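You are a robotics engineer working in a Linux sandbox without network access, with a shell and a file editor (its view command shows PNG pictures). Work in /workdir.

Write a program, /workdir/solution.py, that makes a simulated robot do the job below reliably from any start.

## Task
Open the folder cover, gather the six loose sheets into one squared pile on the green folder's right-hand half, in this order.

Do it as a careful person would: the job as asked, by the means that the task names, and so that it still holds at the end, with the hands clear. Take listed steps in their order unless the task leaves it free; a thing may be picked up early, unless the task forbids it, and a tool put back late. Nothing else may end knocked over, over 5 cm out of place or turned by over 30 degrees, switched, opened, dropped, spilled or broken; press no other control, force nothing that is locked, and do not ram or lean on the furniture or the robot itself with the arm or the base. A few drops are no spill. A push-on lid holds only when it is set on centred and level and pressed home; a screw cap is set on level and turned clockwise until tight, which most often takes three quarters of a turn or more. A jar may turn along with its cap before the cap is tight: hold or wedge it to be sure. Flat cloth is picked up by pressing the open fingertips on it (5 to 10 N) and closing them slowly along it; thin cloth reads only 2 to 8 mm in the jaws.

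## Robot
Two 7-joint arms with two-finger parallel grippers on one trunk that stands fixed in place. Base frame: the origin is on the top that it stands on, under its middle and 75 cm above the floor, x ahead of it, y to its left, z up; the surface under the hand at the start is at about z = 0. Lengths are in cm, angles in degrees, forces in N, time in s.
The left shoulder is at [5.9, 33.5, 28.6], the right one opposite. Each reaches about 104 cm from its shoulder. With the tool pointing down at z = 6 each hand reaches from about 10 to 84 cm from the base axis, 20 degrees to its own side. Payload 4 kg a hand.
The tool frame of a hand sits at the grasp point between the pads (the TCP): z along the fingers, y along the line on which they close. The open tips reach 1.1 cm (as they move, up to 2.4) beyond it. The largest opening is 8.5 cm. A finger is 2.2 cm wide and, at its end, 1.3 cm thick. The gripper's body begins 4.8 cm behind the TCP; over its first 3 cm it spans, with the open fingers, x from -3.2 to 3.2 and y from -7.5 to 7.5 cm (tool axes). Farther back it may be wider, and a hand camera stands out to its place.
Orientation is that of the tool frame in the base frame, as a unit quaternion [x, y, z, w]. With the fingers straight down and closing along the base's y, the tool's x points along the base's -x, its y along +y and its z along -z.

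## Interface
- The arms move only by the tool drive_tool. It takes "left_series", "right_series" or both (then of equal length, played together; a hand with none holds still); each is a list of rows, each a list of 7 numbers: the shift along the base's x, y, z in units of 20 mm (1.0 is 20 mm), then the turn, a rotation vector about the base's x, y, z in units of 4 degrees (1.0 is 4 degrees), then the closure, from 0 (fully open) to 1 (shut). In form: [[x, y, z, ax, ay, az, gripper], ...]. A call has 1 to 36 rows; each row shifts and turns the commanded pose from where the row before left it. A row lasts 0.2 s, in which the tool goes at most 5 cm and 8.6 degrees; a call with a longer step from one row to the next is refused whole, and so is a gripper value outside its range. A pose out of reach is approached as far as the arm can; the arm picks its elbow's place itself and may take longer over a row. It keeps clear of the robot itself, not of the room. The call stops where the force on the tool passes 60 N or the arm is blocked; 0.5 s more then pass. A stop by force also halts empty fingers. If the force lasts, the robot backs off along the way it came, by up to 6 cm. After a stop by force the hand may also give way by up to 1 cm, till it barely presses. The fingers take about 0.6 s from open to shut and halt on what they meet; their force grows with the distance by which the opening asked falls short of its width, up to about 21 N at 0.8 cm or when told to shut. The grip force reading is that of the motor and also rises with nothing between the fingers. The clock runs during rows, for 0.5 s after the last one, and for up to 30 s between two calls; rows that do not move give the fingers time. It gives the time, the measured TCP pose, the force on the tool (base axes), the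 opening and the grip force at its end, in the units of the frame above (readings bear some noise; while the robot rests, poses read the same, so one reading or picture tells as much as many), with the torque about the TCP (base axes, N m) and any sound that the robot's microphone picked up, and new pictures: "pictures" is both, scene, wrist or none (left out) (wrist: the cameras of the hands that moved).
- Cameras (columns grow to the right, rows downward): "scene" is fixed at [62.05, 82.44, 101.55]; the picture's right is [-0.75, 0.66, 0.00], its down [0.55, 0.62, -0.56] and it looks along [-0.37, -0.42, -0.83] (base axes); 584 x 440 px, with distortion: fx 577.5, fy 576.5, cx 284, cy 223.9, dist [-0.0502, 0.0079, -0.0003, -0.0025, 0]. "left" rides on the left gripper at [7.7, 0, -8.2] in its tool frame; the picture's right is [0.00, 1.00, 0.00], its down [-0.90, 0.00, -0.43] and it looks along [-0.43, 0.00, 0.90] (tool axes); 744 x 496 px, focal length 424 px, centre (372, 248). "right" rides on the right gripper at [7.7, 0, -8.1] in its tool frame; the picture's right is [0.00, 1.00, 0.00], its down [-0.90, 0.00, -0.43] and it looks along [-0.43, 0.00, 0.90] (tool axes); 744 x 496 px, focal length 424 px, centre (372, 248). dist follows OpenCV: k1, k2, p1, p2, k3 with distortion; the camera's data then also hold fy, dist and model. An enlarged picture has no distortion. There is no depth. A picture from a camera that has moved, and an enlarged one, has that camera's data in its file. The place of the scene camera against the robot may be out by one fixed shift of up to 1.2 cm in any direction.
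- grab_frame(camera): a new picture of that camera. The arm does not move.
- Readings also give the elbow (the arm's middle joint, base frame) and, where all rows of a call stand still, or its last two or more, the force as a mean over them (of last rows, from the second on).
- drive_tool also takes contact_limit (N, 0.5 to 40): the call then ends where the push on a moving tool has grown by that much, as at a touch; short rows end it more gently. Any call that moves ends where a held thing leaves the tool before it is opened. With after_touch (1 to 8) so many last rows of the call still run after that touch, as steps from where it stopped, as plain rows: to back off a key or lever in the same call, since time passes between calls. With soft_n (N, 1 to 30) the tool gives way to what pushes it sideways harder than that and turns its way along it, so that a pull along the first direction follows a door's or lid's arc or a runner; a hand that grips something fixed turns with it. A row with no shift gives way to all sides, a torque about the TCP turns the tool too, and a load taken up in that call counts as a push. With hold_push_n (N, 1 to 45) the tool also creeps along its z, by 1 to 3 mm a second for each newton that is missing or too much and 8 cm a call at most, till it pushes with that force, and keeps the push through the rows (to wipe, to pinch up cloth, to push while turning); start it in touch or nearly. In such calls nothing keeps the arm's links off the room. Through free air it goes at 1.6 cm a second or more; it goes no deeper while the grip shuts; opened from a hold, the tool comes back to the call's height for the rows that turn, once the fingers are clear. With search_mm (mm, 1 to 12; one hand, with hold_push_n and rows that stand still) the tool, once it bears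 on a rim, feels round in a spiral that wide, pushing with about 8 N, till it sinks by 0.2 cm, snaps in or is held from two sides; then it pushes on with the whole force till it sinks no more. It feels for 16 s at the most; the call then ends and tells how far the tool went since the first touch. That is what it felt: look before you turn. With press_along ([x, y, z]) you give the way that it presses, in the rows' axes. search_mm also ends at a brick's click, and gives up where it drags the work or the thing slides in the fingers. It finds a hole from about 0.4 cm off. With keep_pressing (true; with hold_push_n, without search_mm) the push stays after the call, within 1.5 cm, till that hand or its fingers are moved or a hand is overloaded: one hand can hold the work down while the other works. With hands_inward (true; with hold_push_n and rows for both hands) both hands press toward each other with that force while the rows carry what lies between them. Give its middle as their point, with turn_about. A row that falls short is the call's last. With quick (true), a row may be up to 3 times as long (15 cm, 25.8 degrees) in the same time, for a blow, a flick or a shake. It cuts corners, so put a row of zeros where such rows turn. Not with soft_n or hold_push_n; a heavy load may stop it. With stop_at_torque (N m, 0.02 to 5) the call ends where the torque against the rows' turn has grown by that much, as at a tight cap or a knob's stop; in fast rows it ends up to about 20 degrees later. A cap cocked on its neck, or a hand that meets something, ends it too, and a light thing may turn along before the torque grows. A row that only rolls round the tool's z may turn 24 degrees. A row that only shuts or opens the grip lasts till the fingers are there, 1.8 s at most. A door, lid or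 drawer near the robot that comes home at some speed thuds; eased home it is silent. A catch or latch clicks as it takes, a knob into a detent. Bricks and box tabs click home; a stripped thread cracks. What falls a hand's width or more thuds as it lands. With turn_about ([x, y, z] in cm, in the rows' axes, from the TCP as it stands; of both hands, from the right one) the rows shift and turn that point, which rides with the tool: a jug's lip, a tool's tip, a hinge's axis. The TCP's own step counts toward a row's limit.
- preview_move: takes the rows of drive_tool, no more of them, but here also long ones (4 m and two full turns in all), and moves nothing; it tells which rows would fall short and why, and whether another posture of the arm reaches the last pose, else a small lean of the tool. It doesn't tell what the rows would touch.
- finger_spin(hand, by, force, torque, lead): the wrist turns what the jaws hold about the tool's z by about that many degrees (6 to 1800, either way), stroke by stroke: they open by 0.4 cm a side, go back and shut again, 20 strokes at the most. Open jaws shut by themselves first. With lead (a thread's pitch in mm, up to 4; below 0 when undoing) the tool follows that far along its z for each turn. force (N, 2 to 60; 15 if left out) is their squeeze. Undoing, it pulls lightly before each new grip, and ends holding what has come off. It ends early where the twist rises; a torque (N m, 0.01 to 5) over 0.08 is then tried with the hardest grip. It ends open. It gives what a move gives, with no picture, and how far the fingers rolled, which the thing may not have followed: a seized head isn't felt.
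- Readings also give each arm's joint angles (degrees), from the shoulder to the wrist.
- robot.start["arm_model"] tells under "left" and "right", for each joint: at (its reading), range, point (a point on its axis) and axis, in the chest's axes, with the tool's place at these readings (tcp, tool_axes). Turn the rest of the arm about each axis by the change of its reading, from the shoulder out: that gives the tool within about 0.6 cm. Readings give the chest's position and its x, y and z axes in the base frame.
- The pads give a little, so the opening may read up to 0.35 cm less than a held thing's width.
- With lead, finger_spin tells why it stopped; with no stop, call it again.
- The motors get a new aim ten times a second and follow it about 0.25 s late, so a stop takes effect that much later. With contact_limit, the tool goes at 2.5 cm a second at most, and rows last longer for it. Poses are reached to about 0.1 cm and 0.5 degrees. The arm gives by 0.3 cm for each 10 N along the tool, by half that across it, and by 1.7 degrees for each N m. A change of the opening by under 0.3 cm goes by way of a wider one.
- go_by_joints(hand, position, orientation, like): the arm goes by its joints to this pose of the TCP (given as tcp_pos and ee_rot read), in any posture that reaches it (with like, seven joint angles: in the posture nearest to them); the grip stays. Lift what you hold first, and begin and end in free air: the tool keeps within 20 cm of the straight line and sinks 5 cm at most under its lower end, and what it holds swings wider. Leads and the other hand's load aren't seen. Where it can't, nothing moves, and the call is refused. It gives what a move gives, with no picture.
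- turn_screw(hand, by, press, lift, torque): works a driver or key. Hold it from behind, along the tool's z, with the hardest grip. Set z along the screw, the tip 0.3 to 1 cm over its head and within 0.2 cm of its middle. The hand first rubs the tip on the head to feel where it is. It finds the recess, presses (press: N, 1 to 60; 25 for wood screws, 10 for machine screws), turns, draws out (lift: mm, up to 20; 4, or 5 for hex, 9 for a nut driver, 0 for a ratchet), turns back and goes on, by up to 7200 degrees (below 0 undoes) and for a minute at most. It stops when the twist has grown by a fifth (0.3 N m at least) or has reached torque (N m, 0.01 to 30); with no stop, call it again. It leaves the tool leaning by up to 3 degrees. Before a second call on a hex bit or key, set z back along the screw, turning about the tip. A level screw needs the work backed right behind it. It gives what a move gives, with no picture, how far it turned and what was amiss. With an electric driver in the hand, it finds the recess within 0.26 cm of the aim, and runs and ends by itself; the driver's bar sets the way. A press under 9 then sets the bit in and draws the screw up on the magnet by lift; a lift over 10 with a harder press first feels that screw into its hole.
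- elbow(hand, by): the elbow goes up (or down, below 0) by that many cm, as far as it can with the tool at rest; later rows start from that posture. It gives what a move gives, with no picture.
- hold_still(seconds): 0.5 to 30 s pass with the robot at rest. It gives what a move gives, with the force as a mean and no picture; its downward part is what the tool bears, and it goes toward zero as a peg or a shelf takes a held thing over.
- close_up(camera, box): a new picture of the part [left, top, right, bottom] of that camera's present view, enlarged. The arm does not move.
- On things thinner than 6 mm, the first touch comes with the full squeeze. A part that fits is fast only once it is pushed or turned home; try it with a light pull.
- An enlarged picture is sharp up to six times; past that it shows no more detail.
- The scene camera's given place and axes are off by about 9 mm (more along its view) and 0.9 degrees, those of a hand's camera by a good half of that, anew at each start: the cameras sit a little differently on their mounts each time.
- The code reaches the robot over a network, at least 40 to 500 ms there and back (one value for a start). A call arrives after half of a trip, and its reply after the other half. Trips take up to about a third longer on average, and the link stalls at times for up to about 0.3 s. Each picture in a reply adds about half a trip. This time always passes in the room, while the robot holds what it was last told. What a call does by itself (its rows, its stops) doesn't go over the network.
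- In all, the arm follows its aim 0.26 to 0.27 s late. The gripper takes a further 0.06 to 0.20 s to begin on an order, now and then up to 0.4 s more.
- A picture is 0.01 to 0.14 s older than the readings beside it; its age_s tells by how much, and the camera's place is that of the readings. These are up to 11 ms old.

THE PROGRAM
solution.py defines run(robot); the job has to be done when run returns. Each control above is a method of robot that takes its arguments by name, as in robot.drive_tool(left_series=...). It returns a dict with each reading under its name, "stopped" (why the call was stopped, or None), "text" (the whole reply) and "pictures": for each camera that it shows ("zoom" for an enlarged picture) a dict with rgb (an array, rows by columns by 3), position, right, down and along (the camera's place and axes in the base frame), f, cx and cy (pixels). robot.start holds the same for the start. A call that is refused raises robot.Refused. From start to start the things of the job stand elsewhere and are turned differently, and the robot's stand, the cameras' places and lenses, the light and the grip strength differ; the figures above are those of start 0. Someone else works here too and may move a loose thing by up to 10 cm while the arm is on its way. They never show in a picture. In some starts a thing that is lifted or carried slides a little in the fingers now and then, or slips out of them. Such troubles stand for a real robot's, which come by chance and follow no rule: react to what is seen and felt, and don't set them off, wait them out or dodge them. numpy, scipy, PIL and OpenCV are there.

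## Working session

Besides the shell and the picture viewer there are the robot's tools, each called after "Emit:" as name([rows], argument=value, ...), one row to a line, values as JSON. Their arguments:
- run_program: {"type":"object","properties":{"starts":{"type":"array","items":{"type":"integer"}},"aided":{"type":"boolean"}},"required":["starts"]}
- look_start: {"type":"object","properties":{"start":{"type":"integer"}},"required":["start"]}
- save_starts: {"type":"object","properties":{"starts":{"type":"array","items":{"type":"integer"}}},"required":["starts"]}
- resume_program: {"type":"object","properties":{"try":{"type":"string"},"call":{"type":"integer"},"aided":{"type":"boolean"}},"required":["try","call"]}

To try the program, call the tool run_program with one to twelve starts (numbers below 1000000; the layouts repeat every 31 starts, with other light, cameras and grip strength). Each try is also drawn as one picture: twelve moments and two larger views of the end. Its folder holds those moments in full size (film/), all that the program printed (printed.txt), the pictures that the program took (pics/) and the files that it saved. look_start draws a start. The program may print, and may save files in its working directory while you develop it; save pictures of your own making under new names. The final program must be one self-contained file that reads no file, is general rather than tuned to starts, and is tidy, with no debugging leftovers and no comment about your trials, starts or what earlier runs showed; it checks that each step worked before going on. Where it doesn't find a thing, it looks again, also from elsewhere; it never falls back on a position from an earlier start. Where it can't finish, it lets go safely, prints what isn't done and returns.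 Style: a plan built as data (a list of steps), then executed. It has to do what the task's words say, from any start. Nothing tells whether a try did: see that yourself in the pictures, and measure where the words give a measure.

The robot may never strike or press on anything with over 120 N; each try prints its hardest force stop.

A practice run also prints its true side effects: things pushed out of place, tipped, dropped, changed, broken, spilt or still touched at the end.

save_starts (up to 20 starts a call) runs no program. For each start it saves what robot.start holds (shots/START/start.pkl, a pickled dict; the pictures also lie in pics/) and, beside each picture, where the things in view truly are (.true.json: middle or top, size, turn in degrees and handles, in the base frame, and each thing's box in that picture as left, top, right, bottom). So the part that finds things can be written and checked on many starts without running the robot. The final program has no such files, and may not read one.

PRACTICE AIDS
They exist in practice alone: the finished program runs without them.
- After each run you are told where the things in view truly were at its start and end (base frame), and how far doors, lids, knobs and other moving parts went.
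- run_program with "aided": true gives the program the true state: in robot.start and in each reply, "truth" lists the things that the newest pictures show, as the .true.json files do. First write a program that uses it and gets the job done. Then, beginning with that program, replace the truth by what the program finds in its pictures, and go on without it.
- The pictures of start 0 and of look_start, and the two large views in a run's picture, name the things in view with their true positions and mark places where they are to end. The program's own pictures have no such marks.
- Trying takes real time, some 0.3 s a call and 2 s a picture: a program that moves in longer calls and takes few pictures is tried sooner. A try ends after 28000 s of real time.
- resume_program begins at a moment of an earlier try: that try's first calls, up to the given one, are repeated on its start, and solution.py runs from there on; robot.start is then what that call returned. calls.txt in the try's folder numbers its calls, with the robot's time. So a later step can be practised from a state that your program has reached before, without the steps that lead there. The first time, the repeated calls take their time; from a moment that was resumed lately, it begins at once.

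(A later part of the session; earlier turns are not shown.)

```bash
cd /workdir; ls; ls dev runs | head -100; cat dev/lib1.py
```

```text
dev
pics
runs
shots
solution.py
start0
dev:
counter
lg.sh
lib0.py
lib1.py
log0.txt
log1.txt
log2.txt
log3.txt
log4.txt
log9.txt
m0.png
m1.png
mont.py
plan.py
rep.pkl
tab.py
v.png
v2.png

runs:
002_start1
004_start0
005_start0
006_start0
007_start0
007_start31
007_start62
007_start93
008_start0
008_start124
008_start31
008_start62
008_start93
009_start0
009_start31
009_start62
009_start93
010_start0
010_start27
010_start31
010_start62
011_start0
011_start28
011_start9
012_start0
012_start9
013_start27
013_start28
013_start9
014_start0
014_start13
014_start25
014_start27
014_start9
015_start10
015_start27
015_start28
015_start9
016_start27
017_start27
018_start27
018_start9
import numpy as np, cv2, time, pickle, os, fcntl
from scipy.spatial.transform import Rotation as Rot
SH={'left':np.array([6.0,33.0]),'right':np.array([6.0,-33.0])}
def U(a): a=np.radians(a); return np.array([np.cos(a),np.sin(a)])
def ang(v): return float(np.degrees(np.arctan2(v[1],v[0])))
def down(yaw=0.0, lean=0.0, roll=0.0):
    return Rot.from_euler('z',yaw,degrees=True)*Rot.from_quat([0,1,0,0])*Rot.from_euler('y',lean,degrees=True)*Rot.from_euler('x',roll,degrees=True)
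def unwrap(h,p,yaw):
    az=ang(np.asarray(p[:2])-SH[h]); return az-180+((yaw-az)%360-180)
def ticket():
    with open('/workdir/dev/counter','r+') as f:
        fcntl.flock(f,fcntl.LOCK_EX); n=int(f.read() or 0); f.seek(0); f.write(str(n+1)); f.truncate()
    return n
class Bot:
    """keeps the commanded pose [x,y,z,yaw,lean,roll,grip]"""
    def __init__(s,robot):
        s.r=robot; s.last=robot.start if 'left_tcp_pos' in robot.start else robot.hold_still(seconds=0.5); s.c={}; s.truth=robot.start.get('truth')
        for h in SH:
            p=s.pos(h); e=(s.rot(h)*Rot.from_quat([0,1,0,0]).inv()).as_euler('ZYX',degrees=True)
            s.c[h]=np.array([*p,unwrap(h,p,e[0]),e[1],-e[2],0.0])
    def pos(s,h): return np.array(s.last[h+'_tcp_pos'],float)
    def rot(s,h): return Rot.from_quat(s.last[h+'_ee_rot'])
    def force(s,h): return np.array(s.last.get(h+'_mean force',s.last[h+'_contact_force']),float)
    def show(s,h,tag=''):
        l=s.last
        print(tag,h[0],'t',l['time_s'],'p',l[h+'_tcp_pos'],'cmd',np.round(s.c[h],2).tolist(),'F',s.force(h).tolist(),'open',l[h+'_opening'],'gf',l[h+'_grasp_force'],'el',l[h+'_elbow'],'stop',(l['stopped'] or '')[:60],'wall %.0f'%(time.time()%10000))
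    def rows(s,h,way,step=4.0,turn=8.0,sync=True):
        c=s.c[h].copy(); out=[]
        p,r=(s.pos(h),s.rot(h)) if sync else (c[:3],down(*c[3:6]))
        for w in way:
            w=dict(w); d=c.copy()
            if 'p' in w: d[:len(w['p'])]=w['p']
            if 'd' in w: d[:3]+=w['d']
            for k,i in (('z',2),('yaw',3),('lean',4),('roll',5),('g',6)):
                if k in w: d[i]=w[k]
            if 'yaw' in w and not w.get('raw'): d[3]=unwrap(h,d,d[3])
            n=max(w.get('n',1),int(np.ceil(max(np.linalg.norm(d[:3]-c[:3])/step,np.linalg.norm(d[3:6]-c[3:6])/turn))))
            for i in range(n):
                e=c+(d-c)*(i+1)/n; r2=down(*e[3:6])
                out.append([*((e[:3]-p)/2),*((r2*r.inv()).as_rotvec(degrees=True)/4),min(1,max(0,e[6]))]); p,r=e[:3],r2
            c=d
        s.c[h]=c
        return [[float(x) for x in o] for o in out]
    def play(s,h,rows,**kw):
        for i in range(0,len(rows),36):
            s.last=s.r.drive_tool(**{h+'_series':rows[i:i+36]},**kw)
            if s.last['stopped']: break
        if s.last['stopped'] or 'hold_push_n' in kw: s.c[h][:3]=s.pos(h)
        return s.last
    def path(s,h,way,step=4.0,turn=8.0,sync=True,**kw): return s.play(h,s.rows(h,way,step,turn,sync),**kw)
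    def go(s,h,**w): return s.path(h,[w])
    def touch(s,h,z,lim=2,n=6): return s.path(h,[dict(z=z,n=n)],contact_limit=lim)
    def pic(s,cam):
        o=s.r.grab_frame(camera=cam); s.truth=o.get('truth'); return o['pictures'][cam]
def proj(p,P):
    d=np.asarray(P,float)-p['position']; z=d@p['along']
    return np.stack([p['cx']+p['f']*(d@p['right'])/z, p['cy']+p['f']*(d@p['down'])/z],-1)
def zoom_at(robot,cam,p,P,k=6):
    H,W=p['rgb'].shape[:2]
    u,v=proj(p,P); w,h=W/k/2,H/k/2
    u=np.clip(u,w,W-w); v=np.clip(v,h,H-h)
    return robot.close_up(camera=cam,box=[int(u-w),int(v-h),int(u+w),int(v+h)])['pictures']['zoom']
def sheetpose(t):
    c=np.array(t['corners'])[:,:2]; e=[c[1]-c[0]+c[2]-c[3],c[2]-c[1]+c[3]-c[0]]; l=sorted(np.linalg.norm(x)/2 for x in e); e=max(e,key=np.linalg.norm)
    return c.mean(0),(ang(e)+90)%180-90,l
def sheets(tr,tag=''):
    o=[]
    for t in tr or []:
        if t['name']=='sheet of paper':
            c,a,l=sheetpose(t); o.append('(%.2f %.2f a%.1f %.1fx%.1f z%.1f)'%(*c,a,*l,t['top_z']))
    print('   ',tag,' '.join(o))
def folder(tr,tag=''):
    o=[]
    for t in tr or []:
        if t['name']=='folder cover': o+=['cover',t['now'],t['pivot'],t['handles']]
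        if t['name']=='green folder': o+=['base',t['centre'],t['yaw'],t['tilt']]
    print('   ',tag,*o)
def tipz(g): return np.interp(g,[0,.25,.5,.75,1],[1.05,1.78,2.22,2.42,2.42])
import builtins
_LOG=[None]
def print(*a,**k):
    if _LOG[0] is None: builtins.print(*a,**k)
    else:
        with open(_LOG[0],'a') as f: builtins.print(*a,**k,file=f)
def begin():
    k=ticket(); builtins.print('exp',k); _LOG[0]='/workdir/dev/log%d.txt'%k; open(_LOG[0],'w').close(); return k
def gap(g): return float(np.interp(g,[0,.25,.5,.75,1],[8.53,6.51,4.39,2.24,0.0]))
def toe(P,na,tilt,g,side=1,**k):
    """waypoint that puts the inner tip edge of the outer finger at P; na = outward direction (deg)"""
    yaw=na-90*side; R=down(yaw,0,tilt*side)
    return dict(p=np.asarray(P,float)-R.apply([0,side*gap(g)/2,tipz(g)]),yaw=yaw,roll=tilt*side,lean=0,g=g,**k)
def park(b): b.go('right',p=[25,-10,52])
_path=Bot.path
def _p2(s,h,way,step=4.0,turn=8.0,sync=None,**kw):
    if sync is None: sync=getattr(s,'dirty',{}).get(h,False)
    o=_path(s,h,way,step,turn,sync,**kw)
    if not hasattr(s,'dirty'): s.dirty={}
    s.dirty[h]=bool(o['stopped']) or 'hold_push_n' in kw
    return o
Bot.path=_p2
def drag(b,h,p,yaw,d,f=3):
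    b.go(h,p=[*p,6],yaw=yaw,g=0,roll=0,lean=0); b.go(h,z=1.8); b.touch(h,0.5,n=3)
    b.path(h,[dict(n=1),dict(d=[*d,0],n=max(3,int(np.linalg.norm(d))))],hold_push_n=f); b.go(h,z=5)
def _p3(s,h,way,step=4.0,turn=8.0,sync=None,**kw):
    o=_p2(s,h,way,step,turn,sync,**kw)
    e=np.linalg.norm(s.pos(h)-s.c[h][:3]); r=np.degrees((s.rot(h)*down(*s.c[h][3:6]).inv()).magnitude())
    if not s.dirty[h] and (e>0.7 or r>3):
        print('SHORT',h,round(e,1),round(r,1),s.pos(h),s.c[h].round(1),[l for l in o['text'].split('\n') if ': [' not in l and 'opening' not in l and 'grasp' not in l and 'time_s' not in l]); s.dirty[h]=True
    return o
Bot.path=_p3
def fence(b,h,p,na,dist,f=2,yawflip=False,speed=1.0):
    """open fingers side by side at p, push along -na by dist"""
    b.go(h,p=[*p,5],yaw=na+(180 if yawflip else 0),g=0,roll=0,lean=0); b.go(h,z=1.7); b.touch(h,0.5,n=3)
    b.path(h,[dict(n=1),dict(d=[*(-U(na)*dist),0],n=max(3,int(dist/speed)))],hold_push_n=f); b.show(h,'fence'); b.go(h,d=[*(U(na)*0.5),0.3]); b.go(h,z=5)
def allcorners(tr): return np.array([t['corners'] for t in tr if t['name']=='sheet of paper'])
def both(b,wl,wr,**kw):
    d=getattr(b,'dirty',{})
    L=b.rows('left',wl,sync=d.get('left',False)); R=b.rows('right',wr,sync=d.get('right',False))
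    while len(L)<len(R): L.append([0]*6+[L[-1][6]])
    while len(R)<len(L): R.append([0]*6+[R[-1][6]])
    for i in range(0,len(L),36):
        b.last=b.r.drive_tool(left_series=L[i:i+36],right_series=R[i:i+36],**kw)
        if b.last['stopped']: break
    b.dirty={h:bool(b.last['stopped']) or 'hold_push_n' in kw for h in SH}
    for h in SH:
        if b.dirty[h]: b.c[h][:3]=b.pos(h)
def T(tr,name): return [t for t in tr if t['name']==name][0]
def cover_of(tr):
    c=T(tr,'folder cover'); p=np.array(c['pivot'][:2]); a=np.array(c['axis'][:2]); a/=np.linalg.norm(a); f=T(tr,'green folder'); n=U(f['yaw'])
    return p,np.array([n[1],-n[0]]),n,c['now']
def setlog(k): _LOG[0]='/workdir/dev/log%d.txt'%k; open(_LOG[0],'w').close()
def st(b,tag,h='left'):
    b.pic('scene'); c=T(b.truth,'folder cover'); f=[t for t in b.truth if t['name']=='green folder']
    print(tag,'F',b.force(h),'p',b.pos(h),'cover',c['now'],c['pivot'],f[0]['yaw'] if f else None,f[0]['tilt'] if f else None)
DOWN=[0,0,-1]
def shp(b,tag):
    b.pic('scene'); o=[]
    for t in b.truth:
        if t['name']=='sheet of paper':
            c,a,l=sheetpose(t); o.append('(%.2f %.2f a%.1f z%.1f)'%(*c,a,t['top_z']))
    print(tag,'t%.0f'%b.last['time_s'],' '.join(o))
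def fk(model,q):
    Rr=Rot.identity(); t=np.zeros(3); pts=[]
    for j,qq in zip(model['joints'],q):
        pt=np.array(j['point']); r=Rot.from_rotvec(np.array(j['axis'])*np.radians(qq-j['at']))
        pts.append(Rr.apply(pt)+t); t=Rr.apply(pt-r.apply(pt))+t; Rr=Rr*r
    return Rr.apply(model['tcp'])+t,Rr,pts
L,R='left','right'
def clamp(b,c,na,gap0):
    n=U(na)
    both(b,[dict(z=8),dict(p=[*(c+n*(gap0/2+1.1)),8],yaw=na+180,g=0),dict(z=1.8)],[dict(z=8),dict(p=[*(c-n*(gap0/2+1.1)),8],yaw=na,g=0),dict(z=1.8)])
    b.touch(L,0.5,n=3); b.touch(R,0.5,n=3)
def jog(b,na,gapto,amp,cyc,share=0.5):
    n=U(na); t=U(na+90); d=((b.pos(L)-b.pos(R))[:2]@n-2.2-gapto)/(4*cyc); sg=[1,-1,-1,1]*cyc
    both(b,[dict(d=[*(t*amp*s-n*d*share),0],n=2) for s in sg],[dict(d=[*(-t*amp*s+n*d*(1-share)),0],n=2) for s in sg],hold_push_n=3); shp(b,'jog %d %s'%(na,gapto))
def unclamp(b,na):
    n=U(na); both(b,[dict(d=[*n,0.3]),dict(z=8)],[dict(d=[*-n,0.3]),dict(z=8)])
def extent(b,na):
    b.pic('scene'); C=allcorners(b.truth)[...,:2].reshape(-1,2); n=U(na); t=U(na+90); u=C@n; v=C@t
    return n*(u.max()+u.min())/2+t*(v.max()+v.min())/2,np.ptp(u)
def pilepose(b):
    b.pic('scene'); P=[sheetpose(t) for t in b.truth if t['name']=='sheet of paper']
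    return np.mean([p[0] for p in P],0),np.mean([p[1] for p in P])
def corners(b,c,a,sg,g,m0,plan):
    """left hand at corner (+sg,+), right hand opposite; m = margin per side"""
    u,v=U(a),U(a+90); out=(u*sg+v)/2**.5; t=np.array([-out[1],out[0]])
    def at(m): return u*sg*(14.85+m)+v*(10.5+m)-out*(gap(g)/2-1.1)
    z=tipz(g)+0.7
    both(b,[dict(z=8),dict(p=[*(c+at(m0)),8],yaw=ang(out)+180,g=g),dict(z=z)],[dict(z=8),dict(p=[*(c-at(m0)),8],yaw=ang(out),g=g),dict(z=z)])
    b.touch(L,z-1.3,n=3); b.touch(R,z-1.3,n=3); m=m0
    for m1,amp,cyc in plan:
        wl,wr=[],[]
        for i,s in enumerate([1,0,-1,0]*cyc):
            q=at(m+(m1-m)*min(1,(i+1)/(4*cyc-2)))+t*amp*s
            wl.append(dict(p=c+q,n=2)); wr.append(dict(p=c-q,n=2))
        m=m1; both(b,wl,wr,hold_push_n=3); shp(b,'corner %d g%s m%s amp%s'%(sg,g,m1,amp))
    both(b,[dict(d=[*out,0.3]),dict(z=8)],[dict(d=[*-out,0.3]),dict(z=8)])
def place(b,c,na,half,g):
    n=U(na); z=tipz(g)+0.7
    both(b,[dict(z=max(b.c[L][2],5)),dict(p=[*(c+n*(half+1.1)),5],yaw=na+180,g=g),dict(z=z)],[dict(z=max(b.c[R][2],5)),dict(p=[*(c-n*(half+1.1)),5],yaw=na,g=g),dict(z=z)])
    both(b,[dict(z=z-0.55,n=2)],[dict(z=z-0.55,n=2)]); both(b,[dict(n=6)],[dict(n=6)],hold_push_n=4)
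def spread(b,c,na,half,g0,over,f=5,dg=0.06,tag='spread'):
    n=U(na); R2=(half-over)**2+5.07**2; gs=np.linspace(g0,0,int(round(g0/dg))+1)
    y=lambda g:np.sqrt(R2-(gap(g)/2+0.8)**2)+1.1
    k=max(3,int(abs((b.pos(L)[:2]-c)@n-y(g0))/0.5))
    W=[[dict(p=[*(c+s*n*y(g0))],n=k)]+[dict(p=[*(c+s*n*y(g))],d=[0,0,tipz(g)-tipz(gp)],g=g,n=1) for gp,g in zip(gs,gs[1:])]+[dict(n=2)] for s in (1,-1)]
    both(b,*W,hold_push_n=f); shp(b,'%s %d over%s'%(tag,na,over)); print('    ',b.pos(L),b.force(L),b.pos(R),b.force(R),b.last['left_opening'])
def back(b,na,d=1.0,z=5):
    n=U(na); both(b,[dict(d=[*(n*d),0.2],n=2),dict(z=z)],[dict(d=[*(-n*d),0.2],n=2),dict(z=z)])
```

```bash
cd /workdir; cat solution.py; cat dev/mont.py dev/lg.sh dev/tab.py; cat shots/0/pics/000_scene.true.json | head -c 5000
```

```text
exec(open('/workdir/dev/lib1.py').read())
def squeeze(b,robot,g0,over,arch):
    b.go(L,p=[35,35,30],yaw=-90)
    b.go(R,p=[42,-20,25],yaw=-90); drag(b,R,[46,-31],-97,[-1,3.5]); shp(b,'dragged')
    C=allcorners(b.truth); yl=C[...,1].max()+1.8
    both(b,[dict(p=[41,yl,5],yaw=-90)],[dict(p=[41,-34.6,5],yaw=-90)])
    b.go(L,z=1.7); b.touch(L,0.5,n=3); b.go(R,z=1.7); b.touch(R,0.5,n=3)
    d=(yl+34.6-2.2-26)/2
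    both(b,[dict(n=1),dict(d=[0,-d,0],n=20)],[dict(n=1),dict(d=[0,d,0],n=20)],hold_push_n=3); shp(b,'squeezed'); c=(b.pos(L)+b.pos(R))[:2]/2; back(b,90)
    place(b,c,90,14,g0); spread(b,c,90,10.5,g0,over); back(b,90,1.5); shp(b,'free')
    b.go(R,p=[20,-15,8]); c,w=extent(b,0); drag(b,L,c,-90,np.array([38,0])-c,f=4); shp(b,'centred'); b.go(L,p=[55,5,8])
    c,w=extent(b,0); place(b,c,0,w/2+1,0)
    both(b,[dict(p=c+[16.7,0],n=12)],[dict(p=c-[16.7,0],n=12)],hold_push_n=3); shp(b,'x'); back(b,0)
    place(b,c,0,16.8,g0); spread(b,c,0,14.85,g0,over); back(b,0)
    c,w=extent(b,90); place(b,c,90,w/2+1.5,g0); spread(b,c,90,10.5,g0,over); back(b,90); shp(b,'free')
    place(b,c,90,11.5,0)
    both(b,[dict(p=c+[0,11.6-arch],n=8),dict(n=2)],[dict(p=c-[0,11.6-arch],n=8),dict(n=2)],hold_push_n=4); shp(b,'arch'); b.pic(L)
    both(b,[dict(d=[0,0,2],n=6)],[dict(d=[0,0,2],n=6)]); shp(b,'lifted'); b.pic(L); print([ (np.array(t['corners'])[:,2].tolist()) for t in b.truth if t['name']=='sheet of paper'])
    both(b,[dict(d=[0,8,0],n=6),dict(d=[0,0,-1.5],n=4)],[dict(d=[0,8,0],n=6),dict(d=[0,0,-1.5],n=4)]); shp(b,'moved'); print([ (np.array(t['corners'])[:,2].tolist()) for t in b.truth if t['name']=='sheet of paper'])
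    both(b,[dict(d=[0,arch+0.8,0],n=8),dict(z=20)],[dict(d=[0,-arch-0.8,0],n=8),dict(z=20)]); shp(b,'end'); b.pic(L)
def run(robot):
    b=Bot(robot); k=begin()
    squeeze(b,robot,*[(0.6,0.1,0.6),(0.36,0.0,1.0)][k])
import sys
from PIL import Image, ImageDraw
def mont(files,out,cols=2,w=744,gain=1.0):
    ims=[Image.open(f).convert('RGB') for f in files]
    h=int(w*ims[0].height/ims[0].width)
    rows=(len(ims)+cols-1)//cols
    M=Image.new('RGB',(w*cols,h*rows))
    for i,im in enumerate(ims):
        s=min(w/im.width,h/im.height)
        im=im.resize((int(im.width*s),int(im.height*s)),Image.LANCZOS).point(lambda v:min(255,int(v*gain)))
        ImageDraw.Draw(im).text((3,3),files[i].split('/')[-1],fill=(255,255,0))
        M.paste(im,((i%cols)*w,(i//cols)*h))
    M.save(out)
if __name__=='__main__':
    mont(sys.argv[4:],'/workdir/dev/v.png',int(sys.argv[1]),int(sys.argv[2]),float(sys.argv[3]))
#!/bin/bash
# compact log view: keeps only the last sheet of each truth line
sed -E 's/ el \[[^]]*\]//; s/ wall [0-9]+//; s/stopped in row ([0-9]+).*/row\1/; s/(\([^)]*\) )+(\([^)]*\))$/\2/; s/ cmd \[[^]]*\]//' /workdir/dev/log$1.txt
import json,pickle,numpy as np
def truth(s):
    out={}
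    for c in ('scene','left','right'):
        d=json.load(open(f'shots/{s}/pics/000_{c}.true.json'))
        for t in d['things']:
            out[(t['name'],tuple(t['centre']))]=t
    return list(out.values())
if __name__=='__main__':
  for s in range(31):
    d=pickle.load(open(f'shots/{s}/start.pkl','rb'))
    print('==',s,'L',d['left_tcp_pos'],'R',d['right_tcp_pos'],'scene',d['pictures']['scene']['position'],d['pictures']['scene']['f'],d['pictures']['left']['f'],d['pictures']['left']['rgb'].shape)
    for t in truth(s):
        if t['name']=='sheet of paper':
            c=np.array(t['corners']); e=[c[1]-c[0],c[2]-c[1]]; e=max(e,key=np.linalg.norm)
            print('   sheet',t['centre'],round((np.degrees(np.arctan2(e[1],e[0]))+90)%180-90,1),t['top_z'])
        elif 'folder' in t['name']: print('  ',{k:v for k,v in t.items() if k not in('box','moves','shut_open')})
        elif 'key' not in t['name'] and 'joint' not in t['name'] and 'slide' not in t['name']: print('  ',t['name'],t['centre'])
{"time_s": 0.0, "things": [{"name": "folder cover", "centre": [22.9, 60.3, 0.4], "handles": [[11.7, 65.8, 0.4]], "moves": "turns", "axis": [0.44, 0.9, 0.0], "pivot": [33.3, 55.2, 0.3], "now": -0.3, "shut_open": [0.0, 180.0], "box": [280, 265, 460, 449]}, {"name": "sheet of paper", "centre": [42.8, 31.5, 0.0], "corners": [[59.2, 23.6, 0.0], [55.7, 44.3, 0.0], [26.4, 39.4, 0.0], [29.9, 18.7, 0.0]], "top_z": 0.1, "box": [111, 271, 275, 402]}, {"name": "sheet of paper", "centre": [46.6, 16.7, 0.0], "corners": [[63.3, 9.5, 0.0], [58.9, 30.0, 0.0], [29.9, 23.9, 0.1], [34.3, 3.3, 0.0]], "top_z": 0.1, "box": [36, 287, 133, 356]}, {"name": "sheet of paper", "centre": [47.9, -4.7, 0.0], "corners": [[63.9, 3.9, 0.0], [34.4, 7.5, 0.1], [31.9, -13.3, 0.1], [61.4, -16.9, 0.0]], "top_z": 0.1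, "box": [-13, 153, 120, 279]}, {"name": "sheet of paper", "centre": [48.2, 5.4, 0.1], "corners": [[63.5, -4.5, 0.1], [62.6, 16.5, 0.1], [32.9, 15.2, 0.1], [33.8, -5.7, 0.1]], "top_z": 0.1, "box": [3, 224, 96, 318]}, {"name": "sheet of paper", "centre": [38.0, 23.5, 0.1], "corners": [[53.2, 13.5, 0.2], [52.5, 34.5, 0.1], [22.8, 33.5, 0.0], [23.5, 12.5, 0.0]], "top_z": 0.2, "box": [89, 200, 269, 351]}, {"name": "sheet of paper", "centre": [37.9, 2.8, 0.1], "corners": [[53.2, -7.0, 0.1], [52.3, 13.9, 0.2], [22.6, 12.6, 0.0], [23.5, -8.3, 0.0]], "top_z": 0.2, "box": [42, 147, 208, 277]}, {"name": "green folder", "centre": [22.3, 60.6, 0.3], "size": [24.5, 30.8, 0.5], "yaw": 154.0, "tilt": 0, "foot_top_z": [0.0, 0.5], "box": [281, 297, 457, 450]}, {"name": "right monitor screen", "centre": [42.0, -24.8, 25.2], "handles": [[68.2, -25.4, 26.9], [15.9, -22.3, 25.4]], "moves": "turns", "axis": [-0.06, -1.0, 0.0], "pivot": [42.0, -24.9, 26.2], "now": 1.6, "shut_open": [0.0, 12.0], "box": [-23, -9, 138, 142]}, {"name": "right monitor dimmer key", "centre": [24.7, -21.9, 11.8], "handles": [[24.7, -21.8, 11.8]], "moves": "slides", "axis": [-0.06, -1.0, 0.0], "now": -0.0, "shut_open": [0.0, 0.2], "box": [102, 79, 109, 85]}, {"name": "right monitor brighter key", "centre": [22.5, -21.8, 11.7], "handles": [[22.5, -21.7, 11.7]], "moves": "slides", "axis": [-0.06, -1.0, 0.0], "now": -0.0, "shut_open": [0.0, 0.2], "box": [111, 76, 118, 81]}, {"name": "right monitor power key", "centre": [19.9, -21.7, 11.6], "handles": [[19.9, -21.5, 11.6]], "moves": "slides", "axis": [-0.06, -1.0, 0.0], "now": -0.0, "shut_open": [0.0, 0.2], "box": [120, 71, 128, 77]}, {"name": "left monitor screen", "centre": [63.6, 65.4, 25.3], "handles": [[61.2, 90.0, 26.4], [64.0, 40.7, 26.4]], "moves": "turns", "axis":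 [1.0, 0.06, -0.03], "pivot": [63.7, 65.4, 26.3], "now": 0.0, "shut_open": [0.0, 12.0], "box": [22, 311, 160, 457]}]}
```

View /workdir/start0/pics/000_scene.png

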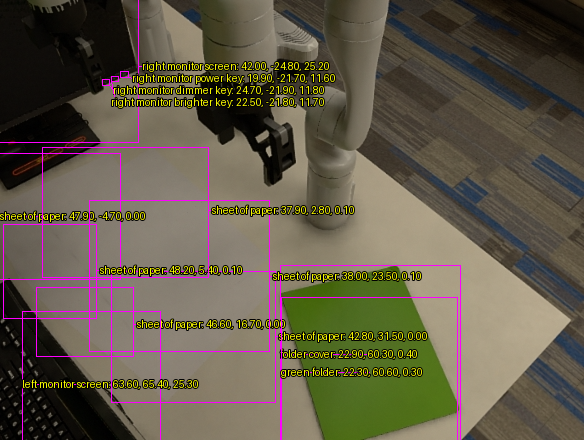

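```bash
cd /workdir; ls runs/017_start27 runs/016_start27 runs/015_start27; head -c 2500 runs/016_start27/calls.txt; echo; head -c 3000 runs/017_start27/calls.txt; for i in 2 3 4 9; do echo == $i; head -c 1500 dev/log$i.txt; done
```

```text
runs/015_start27:
calls.txt
film
film.png
pics
printed.txt
solution.py

runs/016_start27:
calls.txt
film
film.png
pics
printed.txt
solution.py

runs/017_start27:
calls.txt
film
film.png
pics
printed.txt
solution.py
1 3.1 s drive_tool
2 6.2 s drive_tool
3 8.2 s drive_tool
4 9.2 s drive_tool
5 10.4 s drive_tool
6 11.8 s drive_tool
7 12.6 s drive_tool
8 12.7 s grab_frame
9 15.0 s drive_tool
10 15.8 s drive_tool
11 17.2 s drive_tool
12 18.0 s drive_tool
13 19.4 s drive_tool
14 24.2 s drive_tool
15 24.3 s grab_frame
16 25.6 s drive_tool
17 27.4 s drive_tool
18 27.5 s grab_frame
19 29.2 s drive_tool
20 30.2 s drive_tool
21 31.3 s drive_tool
22 32.9 s drive_tool
23 33.7 s drive_tool
24 33.9 s grab_frame
25 35.5 s drive_tool
26 35.6 s grab_frame
27 39.4 s drive_tool
28 40.6 s drive_tool
29 41.9 s drive_tool
30 47.3 s drive_tool
31 47.4 s grab_frame
32 48.7 s drive_tool
33 48.8 s grab_frame
34 56.7 s drive_tool
35 57.4 s drive_tool
36 58.8 s drive_tool
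37 60.0 s drive_tool
38 65.4 s drive_tool
39 65.4 s grab_frame
40 66.8 s drive_tool
41 66.8 s grab_frame
42 74.7 s drive_tool
43 75.5 s drive_tool
44 76.8 s drive_tool
45 78.0 s drive_tool
46 83.4 s drive_tool
47 83.4 s grab_frame
48 84.9 s drive_tool
49 85.0 s grab_frame
50 92.8 s drive_tool
51 93.6 s drive_tool
52 94.8 s drive_tool
53 96.1 s drive_tool
54 101.6 s drive_tool
55 101.6 s grab_frame
56 107.1 s drive_tool
57 107.2 s grab_frame
58 108.5 s drive_tool
59 108.6 s grab_frame
60 116.5 s drive_tool
61 117.2 s drive_tool
62 118.5 s drive_tool
63 119.6 s drive_tool
64 125.1 s drive_tool
65 125.1 s grab_frame
66 126.4 s drive_tool
67 126.5 s grab_frame

1 3.1 s drive_tool
2 6.2 s drive_tool
3 8.9 s drive_tool
4 10.7 s drive_tool
5 11.9 s drive_tool
6 13.3 s drive_tool
7 14.2 s drive_tool
8 14.2 s grab_frame
9 16.4 s drive_tool
10 17.2 s drive_tool
11 18.6 s drive_tool
12 19.4 s drive_tool
13 20.8 s drive_tool
14 25.6 s drive_tool
15 25.7 s grab_frame
16 27.0 s drive_tool
17 28.8 s drive_tool
18 28.9 s grab_frame
19 31.4 s drive_tool
20 33.2 s drive_tool
21 34.3 s drive_tool
22 36.0 s drive_tool
23 36.8 s drive_tool
24 36.9 s grab_frame
25 38.6 s drive_tool
26 38.7 s grab_frame
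27 42.5 s drive_tool
28 43.7 s drive_tool
29 45.1 s drive_tool
30 50.5 s drive_tool
31 50.6 s grab_frame
32 51.9 s drive_tool
33 52.0 s grab_frame
34 60.1 s drive_tool
35 61.0 s drive_tool
36 62.3 s drive_tool
37 63.6 s drive_tool
38 69.0 s drive_tool
39 69.1 s grab_frame
40 70.4 s drive_tool
41 70.5 s grab_frame
42 78.4 s drive_tool
43 79.2 s drive_tool
44 80.5 s drive_tool
45 81.7 s drive_tool
46 87.2 s drive_tool
47 87.2 s grab_frame
48 88.6 s drive_tool
49 88.6 s grab_frame
50 96.5 s drive_tool
51 97.5 s drive_tool
52 98.7 s drive_tool
53 100.0 s drive_tool
54 105.5 s drive_tool
55 105.6 s grab_frame
56 111.1 s drive_tool
57 111.2 s grab_frame
58 112.6 s drive_tool
59 112.7 s grab_frame
60 120.7 s drive_tool
61 121.5 s drive_tool
62 122.8 s drive_tool
63 124.0 s drive_tool
64 129.4 s drive_tool
65 129.5 s grab_frame
66 131.0 s drive_tool
67 126.5 s grab_frame
68 127.7 s hold_still
69 127.8 s grab_frame
70 128.0 s grab_frame
71 135.8 s drive_tool
72 136.7 s drive_tool
73 137.9 s drive_tool
74 139.0 s drive_tool
75 140.8 s drive_tool
76 140.9 s grab_frame
77 142.8 s drive_tool
78 142.9 s grab_frame
79 144.8 s drive_tool
80 144.8 s grab_frame
81 145.0 s grab_frame
82 146.9 s drive_tool
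83 147.1 s grab_frame
84 149.0 s drive_tool
85 149.1 s grab_frame
86 151.0 s drive_tool
87 151.1 s grab_frame
88 152.4 s drive_tool
89 152.5 s grab_frame
90 154.4 s drive_tool
91 154.5 s grab_frame
92 156.3 s drive_tool
93 156.4 s grab_frame
94 157.7 s drive_tool
95 157.8 s grab_frame
96 159.1 s drive_tool
97 159.2 s grab_frame
98 161.1 s drive_tool
99 161.2 s grab_frame
100 163.1 s drive_tool
101 163.2 s grab_frame
102 164.5 s drive_tool
103 164.6 s grab_frame
== 2
dragged t13 (42.65 12.82 a8.8 z0.1) (46.27 -2.00 a11.3 z0.1) (47.05 -21.27 a-7.1 z0.1) (47.70 -12.80 a1.9 z0.1) (37.75 4.90 a1.2 z0.2) (37.40 -15.30 a1.9 z0.2)
squeezed t24 (40.95 -1.40 a0.0 z0.1) (44.08 -3.12 a16.5 z0.1) (45.65 -5.80 a0.0 z0.2) (45.72 -1.73 a11.2 z0.2) (34.45 -1.40 a-0.4 z0.3) (35.65 -5.70 a13.2 z0.3)
centred t34 (39.15 2.45 a-0.6 z0.1) (42.27 0.70 a16.0 z0.1) (43.85 -2.00 a-0.4 z0.2) (43.95 2.05 a10.7 z0.2) (32.70 2.55 a-1.0 z0.3) (33.82 -1.80 a12.7 z0.3)
jog 0 33.5 t48 (37.30 3.80 a-1.9 z0.1) (38.90 1.68 a11.7 z0.1) (40.15 -1.20 a-4.4 z0.1) (39.70 3.25 a5.8 z0.2) (37.00 3.05 a1.0 z0.3) (38.85 -1.40 a13.2 z0.3)
corner 1 g0 m1.5 amp0.7 t60 (38.20 4.08 a-5.1 z0.1) (39.70 1.85 a8.7 z0.1) (40.50 -1.30 a-7.7 z0.1) (39.92 2.85 a3.3 z0.2) (38.00 3.20 a-1.9 z0.3) (40.20 0.32 a4.3 z0.4)
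corner 1 g0 m0.7 amp0.7 t65 (38.50 4.07 a-7.3 z0.9) (39.60 1.65 a7.0 z0.4) (40.30 -1.40 a-9.9 z0.7) (39.18 2.55 a2.5 z0.7) (38.50 3.40 a-2.7 z1.5) (39.18 0.52 a1.8 z1.9)
corner 1 g0 m0.2 amp0.42 t71 (38.35 4.15 a-10.8 z1.9) (39.12 1.65 a3.9 z1.8) (40.00 -1.13 a-13.4 z1.5) (38.87 2.45 a0.2 z1.9) (38.62 3.40 a-5.5 z3.0) (38.88 0.75 a-0.8 z3.6)
corner 1 g0.5 m0.3 amp0.42 t82 (38.05 3.85 a-15.0 z0.9) (39.67 1.42 a-0.9 z2.9) (39.73 -1.60 a-18.3 z2.9) (38.83 2.12 a-4.4 z2.8) (38.85 3.10 a-9.3 z2.7) (38.77 1.10 a-6.4 z4.0)
corner 1 g0.5 m0.0 amp0.27999999999999997 t88 (37.78 3.73 a-14.4 z0.9) (39.85 1.38 a-1.1 z3.2) (39.92 -1.62 a-18.5 z3.5) (38.95 2.05 a-4.7 z3.4) (38.72 2.95 a-9.2 z3.4) (== 3
dragged t14 (42.60 12.82 a8.8 z0.1) (46.22 -2.00 a11.3 z0.1) (46.92 -21.20 a-7.4 z0.1) (47.62 -12.80 a1.9 z0.1) (37.70 4.90 a1.2 z0.2) (37.30 -15.30 a1.9 z0.2)
squeezed t26 (43.92 -1.62 a17.2 z0.1) (46.17 -2.83 a15.9 z0.1) (45.55 -5.90 a0.0 z0.2) (46.15 -1.50 a9.1 z0.2) (35.40 -1.97 a-4.9 z0.3) (35.65 -5.90 a12.3 z0.3)
centred t38 (41.95 1.45 a16.8 z0.1) (44.15 0.20 a15.6 z0.1) (43.55 -2.80 a-0.4 z0.2) (44.15 1.55 a8.7 z0.2) (33.45 1.10 a-5.2 z0.3) (33.57 -2.70 a12.2 z0.3)
jog 0 33.5 t53 (38.62 0.65 a12.8 z0.1) (39.70 -0.17 a15.3 z1.5) (39.20 -3.25 a-1.0 z1.6) (40.03 0.98 a8.0 z2.2) (37.35 0.88 a-3.4 z1.1) (38.85 -3.20 a10.5 z2.0)
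corner 1 g0 m1.5 amp0.0 t76 (38.05 -0.12 a13.0 z0.7) (39.67 -0.62 a14.3 z0.9) (39.00 -3.62 a-1.4 z0.3) (39.90 0.60 a7.3 z0.9) (37.80 0.93 a-5.3 z1.3) (40.05 -2.05 a7.7 z1.0)
corner 1 g0 m0.7 amp0.0 t82 (37.40 -0.70 a12.8 z0.9) (39.50 -0.80 a12.9 z2.5) (38.88 -3.73 a-2.6 z2.6) (39.60 0.32 a6.0 z2.7) (37.80 0.90 a-7.9 z3.0) (40.07 -2.15 a6.3 z2.9)
corner 1 g0 m0.2 amp0.0 t88 (37.38 -0.92 a11.1 z3.5) (39.45 -1.07 a11.3 z4.6) (38.78 -3.95 a-4.8 z4.6) (39.45 0.00 a4.4 z4.7) (37.70 0.65 a-9.9 z4.8) (40.00 -2.40 a4.8 z4.9)
corner 1 g0.5 m0.3 amp0.0 t100 (38.30 0.30 a11.7 z3.2) (39.88 -0.05 a11.1 z3.9) (39.75 -2.25 a-2.9 z3.4) (39.40 0.15 a4.6 z3.9) (37.78 0.65 a-5.9 z4.1) (40.40 -1.50 a3.2 z5.4)
corner 1 g0.5 m0.0 amp0.0 t106 (38.30 0.33 a10.9 z3.6) (39.93 -0.05 a10.4 z4.3) (39.85 -2.18 a-3.4 z3.9) (39.52 -0.10 a3.4 z4.3) (37.75 0.62 a-6.0 z4.5) (40.35 -1.== 4
{'at': [51.72, 24.74, 2.9, 60.34, -1.22, 94.87, 130.78], 'range': [[-175.0, 175.0], [-126.0, 126.0], [-175.0, 175.0], [2.0, 145.0], [-175.0, 175.0], [-117.0, 117.0], [-175.0, 175.0]], 'point': [[6.0, -33.0, -12.83], [6.42, -33.33, 0.0], [12.38, -26.82, 19.11], [17.35, -19.49, 38.2], [30.44, -3.35, 39.99], [37.32, 4.65, 40.9], [37.32, 4.68, 24.16]], 'axis': [[0.0, 0.0, 1.0], [-0.785, 0.6195, 0.0], [-0.2593, -0.3285, -0.9082], [-0.7556, 0.6547, -0.0211], [-0.651, -0.7542, -0.0863], [-0.757, 0.6534, 0.0001], [-0.0008, -0.0011, 1.0]], 'slides': [False, False, False, False, False, False, False], 'tcp': [37.33, 4.7, 9.95], 'tool_axes': [[-1.0, 0.0004, -0.0008], [0.0004, 1.0, 0.0011], [0.0008, 0.0011, -1.0]]}
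a [32.9   9.72 35.44] [58.2, 27.0, 1.0, 62.7, -0.5, 90.3, 122.6] [16.39, -17.1, 66.06] None
joints [32.93  9.95 34.96] [50.7, 28.0, -13.0, 62.4, 6.1, 90.1, 117.8] [18.86, -18.23, 65.72] None
row [33.15 10.   25.16] [49.5, 30.4, -13.7, 76.8, 7.2, 73.5, 116.5] [20.14, -17.44, 65.0] None
row [36.88  4.94  8.18] [42.5, 40.1, -13.0, 95.1, 11.6, 46.1, 119.4] [26.59, -15.19, 60.93] None
row [36.81  5.06  8.31] [42.6, 40.0, -13.0, 95.1, 11.6, 46.1, 119.3] [26.18, -15.34, 60.97] None
row [36.9  15.11  8.23] [50.9, 48.6, -11.8, 76.1, 10.6, 56.3, 115.2] [26.26, -9.31, 56.54] None
row [36.83 -0.23  8.  ] [37.9, 36.5, -12.9, 103.5, 11.6, 41.1, 122.8] [26.08, -17.93, 62.26] None
row [21.96 12.14  8.25] [62.9, 38.9, -11.6, 97.6, 10.7, 44.6, 100.2] [18.53, -9.88, 61.26] None
row [37.22  4.86  == 9
    dragged (42.65 12.70 a8.9 21.0x29.7 z0.1) (46.27 -2.12 a11.3 21.0x29.7 z0.1) (47.03 -21.33 a-7.4 21.0x29.7 z0.1) (47.70 -12.88 a1.8 21.0x29.7 z0.1) (37.75 4.75 a1.4 21.0x29.6 z0.2) (37.35 -15.35 a1.7 21.0x29.7 z0.2)
 l t 22.6 p [42.19, 18.76, 1.13] cmd [42.19, 18.76, 1.13, -90.0, 0.0, 0.11, 0.0] F [-1.1, 0.3, 3.7] open 8.53 gf 0.4 el [32.34, 26.22, 60.88] stop  wall 5845
 r t 22.6 p [42.9, -27.75, 1.1] cmd [42.9, -27.75, 1.1, -90.0, 0.0, 0.0, 0.0] F [-0.4, -0.4, 1.6] open 8.51 gf 0.1 el [31.64, -26.59, 61.39] stop  wall 5845
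    squeezed (41.67 7.17 a3.8 21.0x29.7 z0.1) (45.00 -0.20 a14.2 21.0x29.7 z0.1) (46.17 -16.05 a-3.1 20.9x29.7 z0.1) (46.57 -8.97 a5.9 21.0x29.7 z0.2) (36.17 6.38 a3.8 21.0x29.7 z0.2) (36.45 -12.15 a5.8 21.0x29.8 z0.2)
 l t 25.6 p [42.21, 13.82, 1.24] cmd [42.21, 13.82, 1.24, -90.0, 0.0, 0.11, 0.0] F [0.3, -0.4, 3.7] open 8.53 gf 0.3 el [31.74, 23.13, 60.14] stop  wall 5866
 r t 25.6 p [42.71, -22.97, 1.11] cmd [42.71, -22.97, 1.11, -90.0, 0.0, 0.0, 0.0] F [-0.1, -2.7, 4.1] open 8.51 gf 0.3 el [30.92, -23.25, 61.11] stop  wall 5866
    squeezed (41.40 2.30 a2.5 20.9x29.7 z0.1) (44.50 -2.30 a14.4 21.1x29.7 z0.1) (45.55 -11.30 a0.0 21.0x29.7 z0.1) (45.78 -6.15 a10.1 21.0x29.7 z0.2) (35.40 2.10 a-0.4 21.0x29.7 z0.3) (35.75 -11.35 a11.9 21.0x29.6 z0.3)
 l t 28.6 p [42.09, 9.78, 1.29] cmd [42.09, 9.78, 1.29, -90.0, 0.0, 0.11, 0.0] F [0.2, 0.4, 2.8] open 8.53 gf 0.2 el [31.48, 20.48, 59.63] stop  wall 5885
 r t 28.6 p [42.73, -18.91, 1.03] cmd [42.73, -18.9
```

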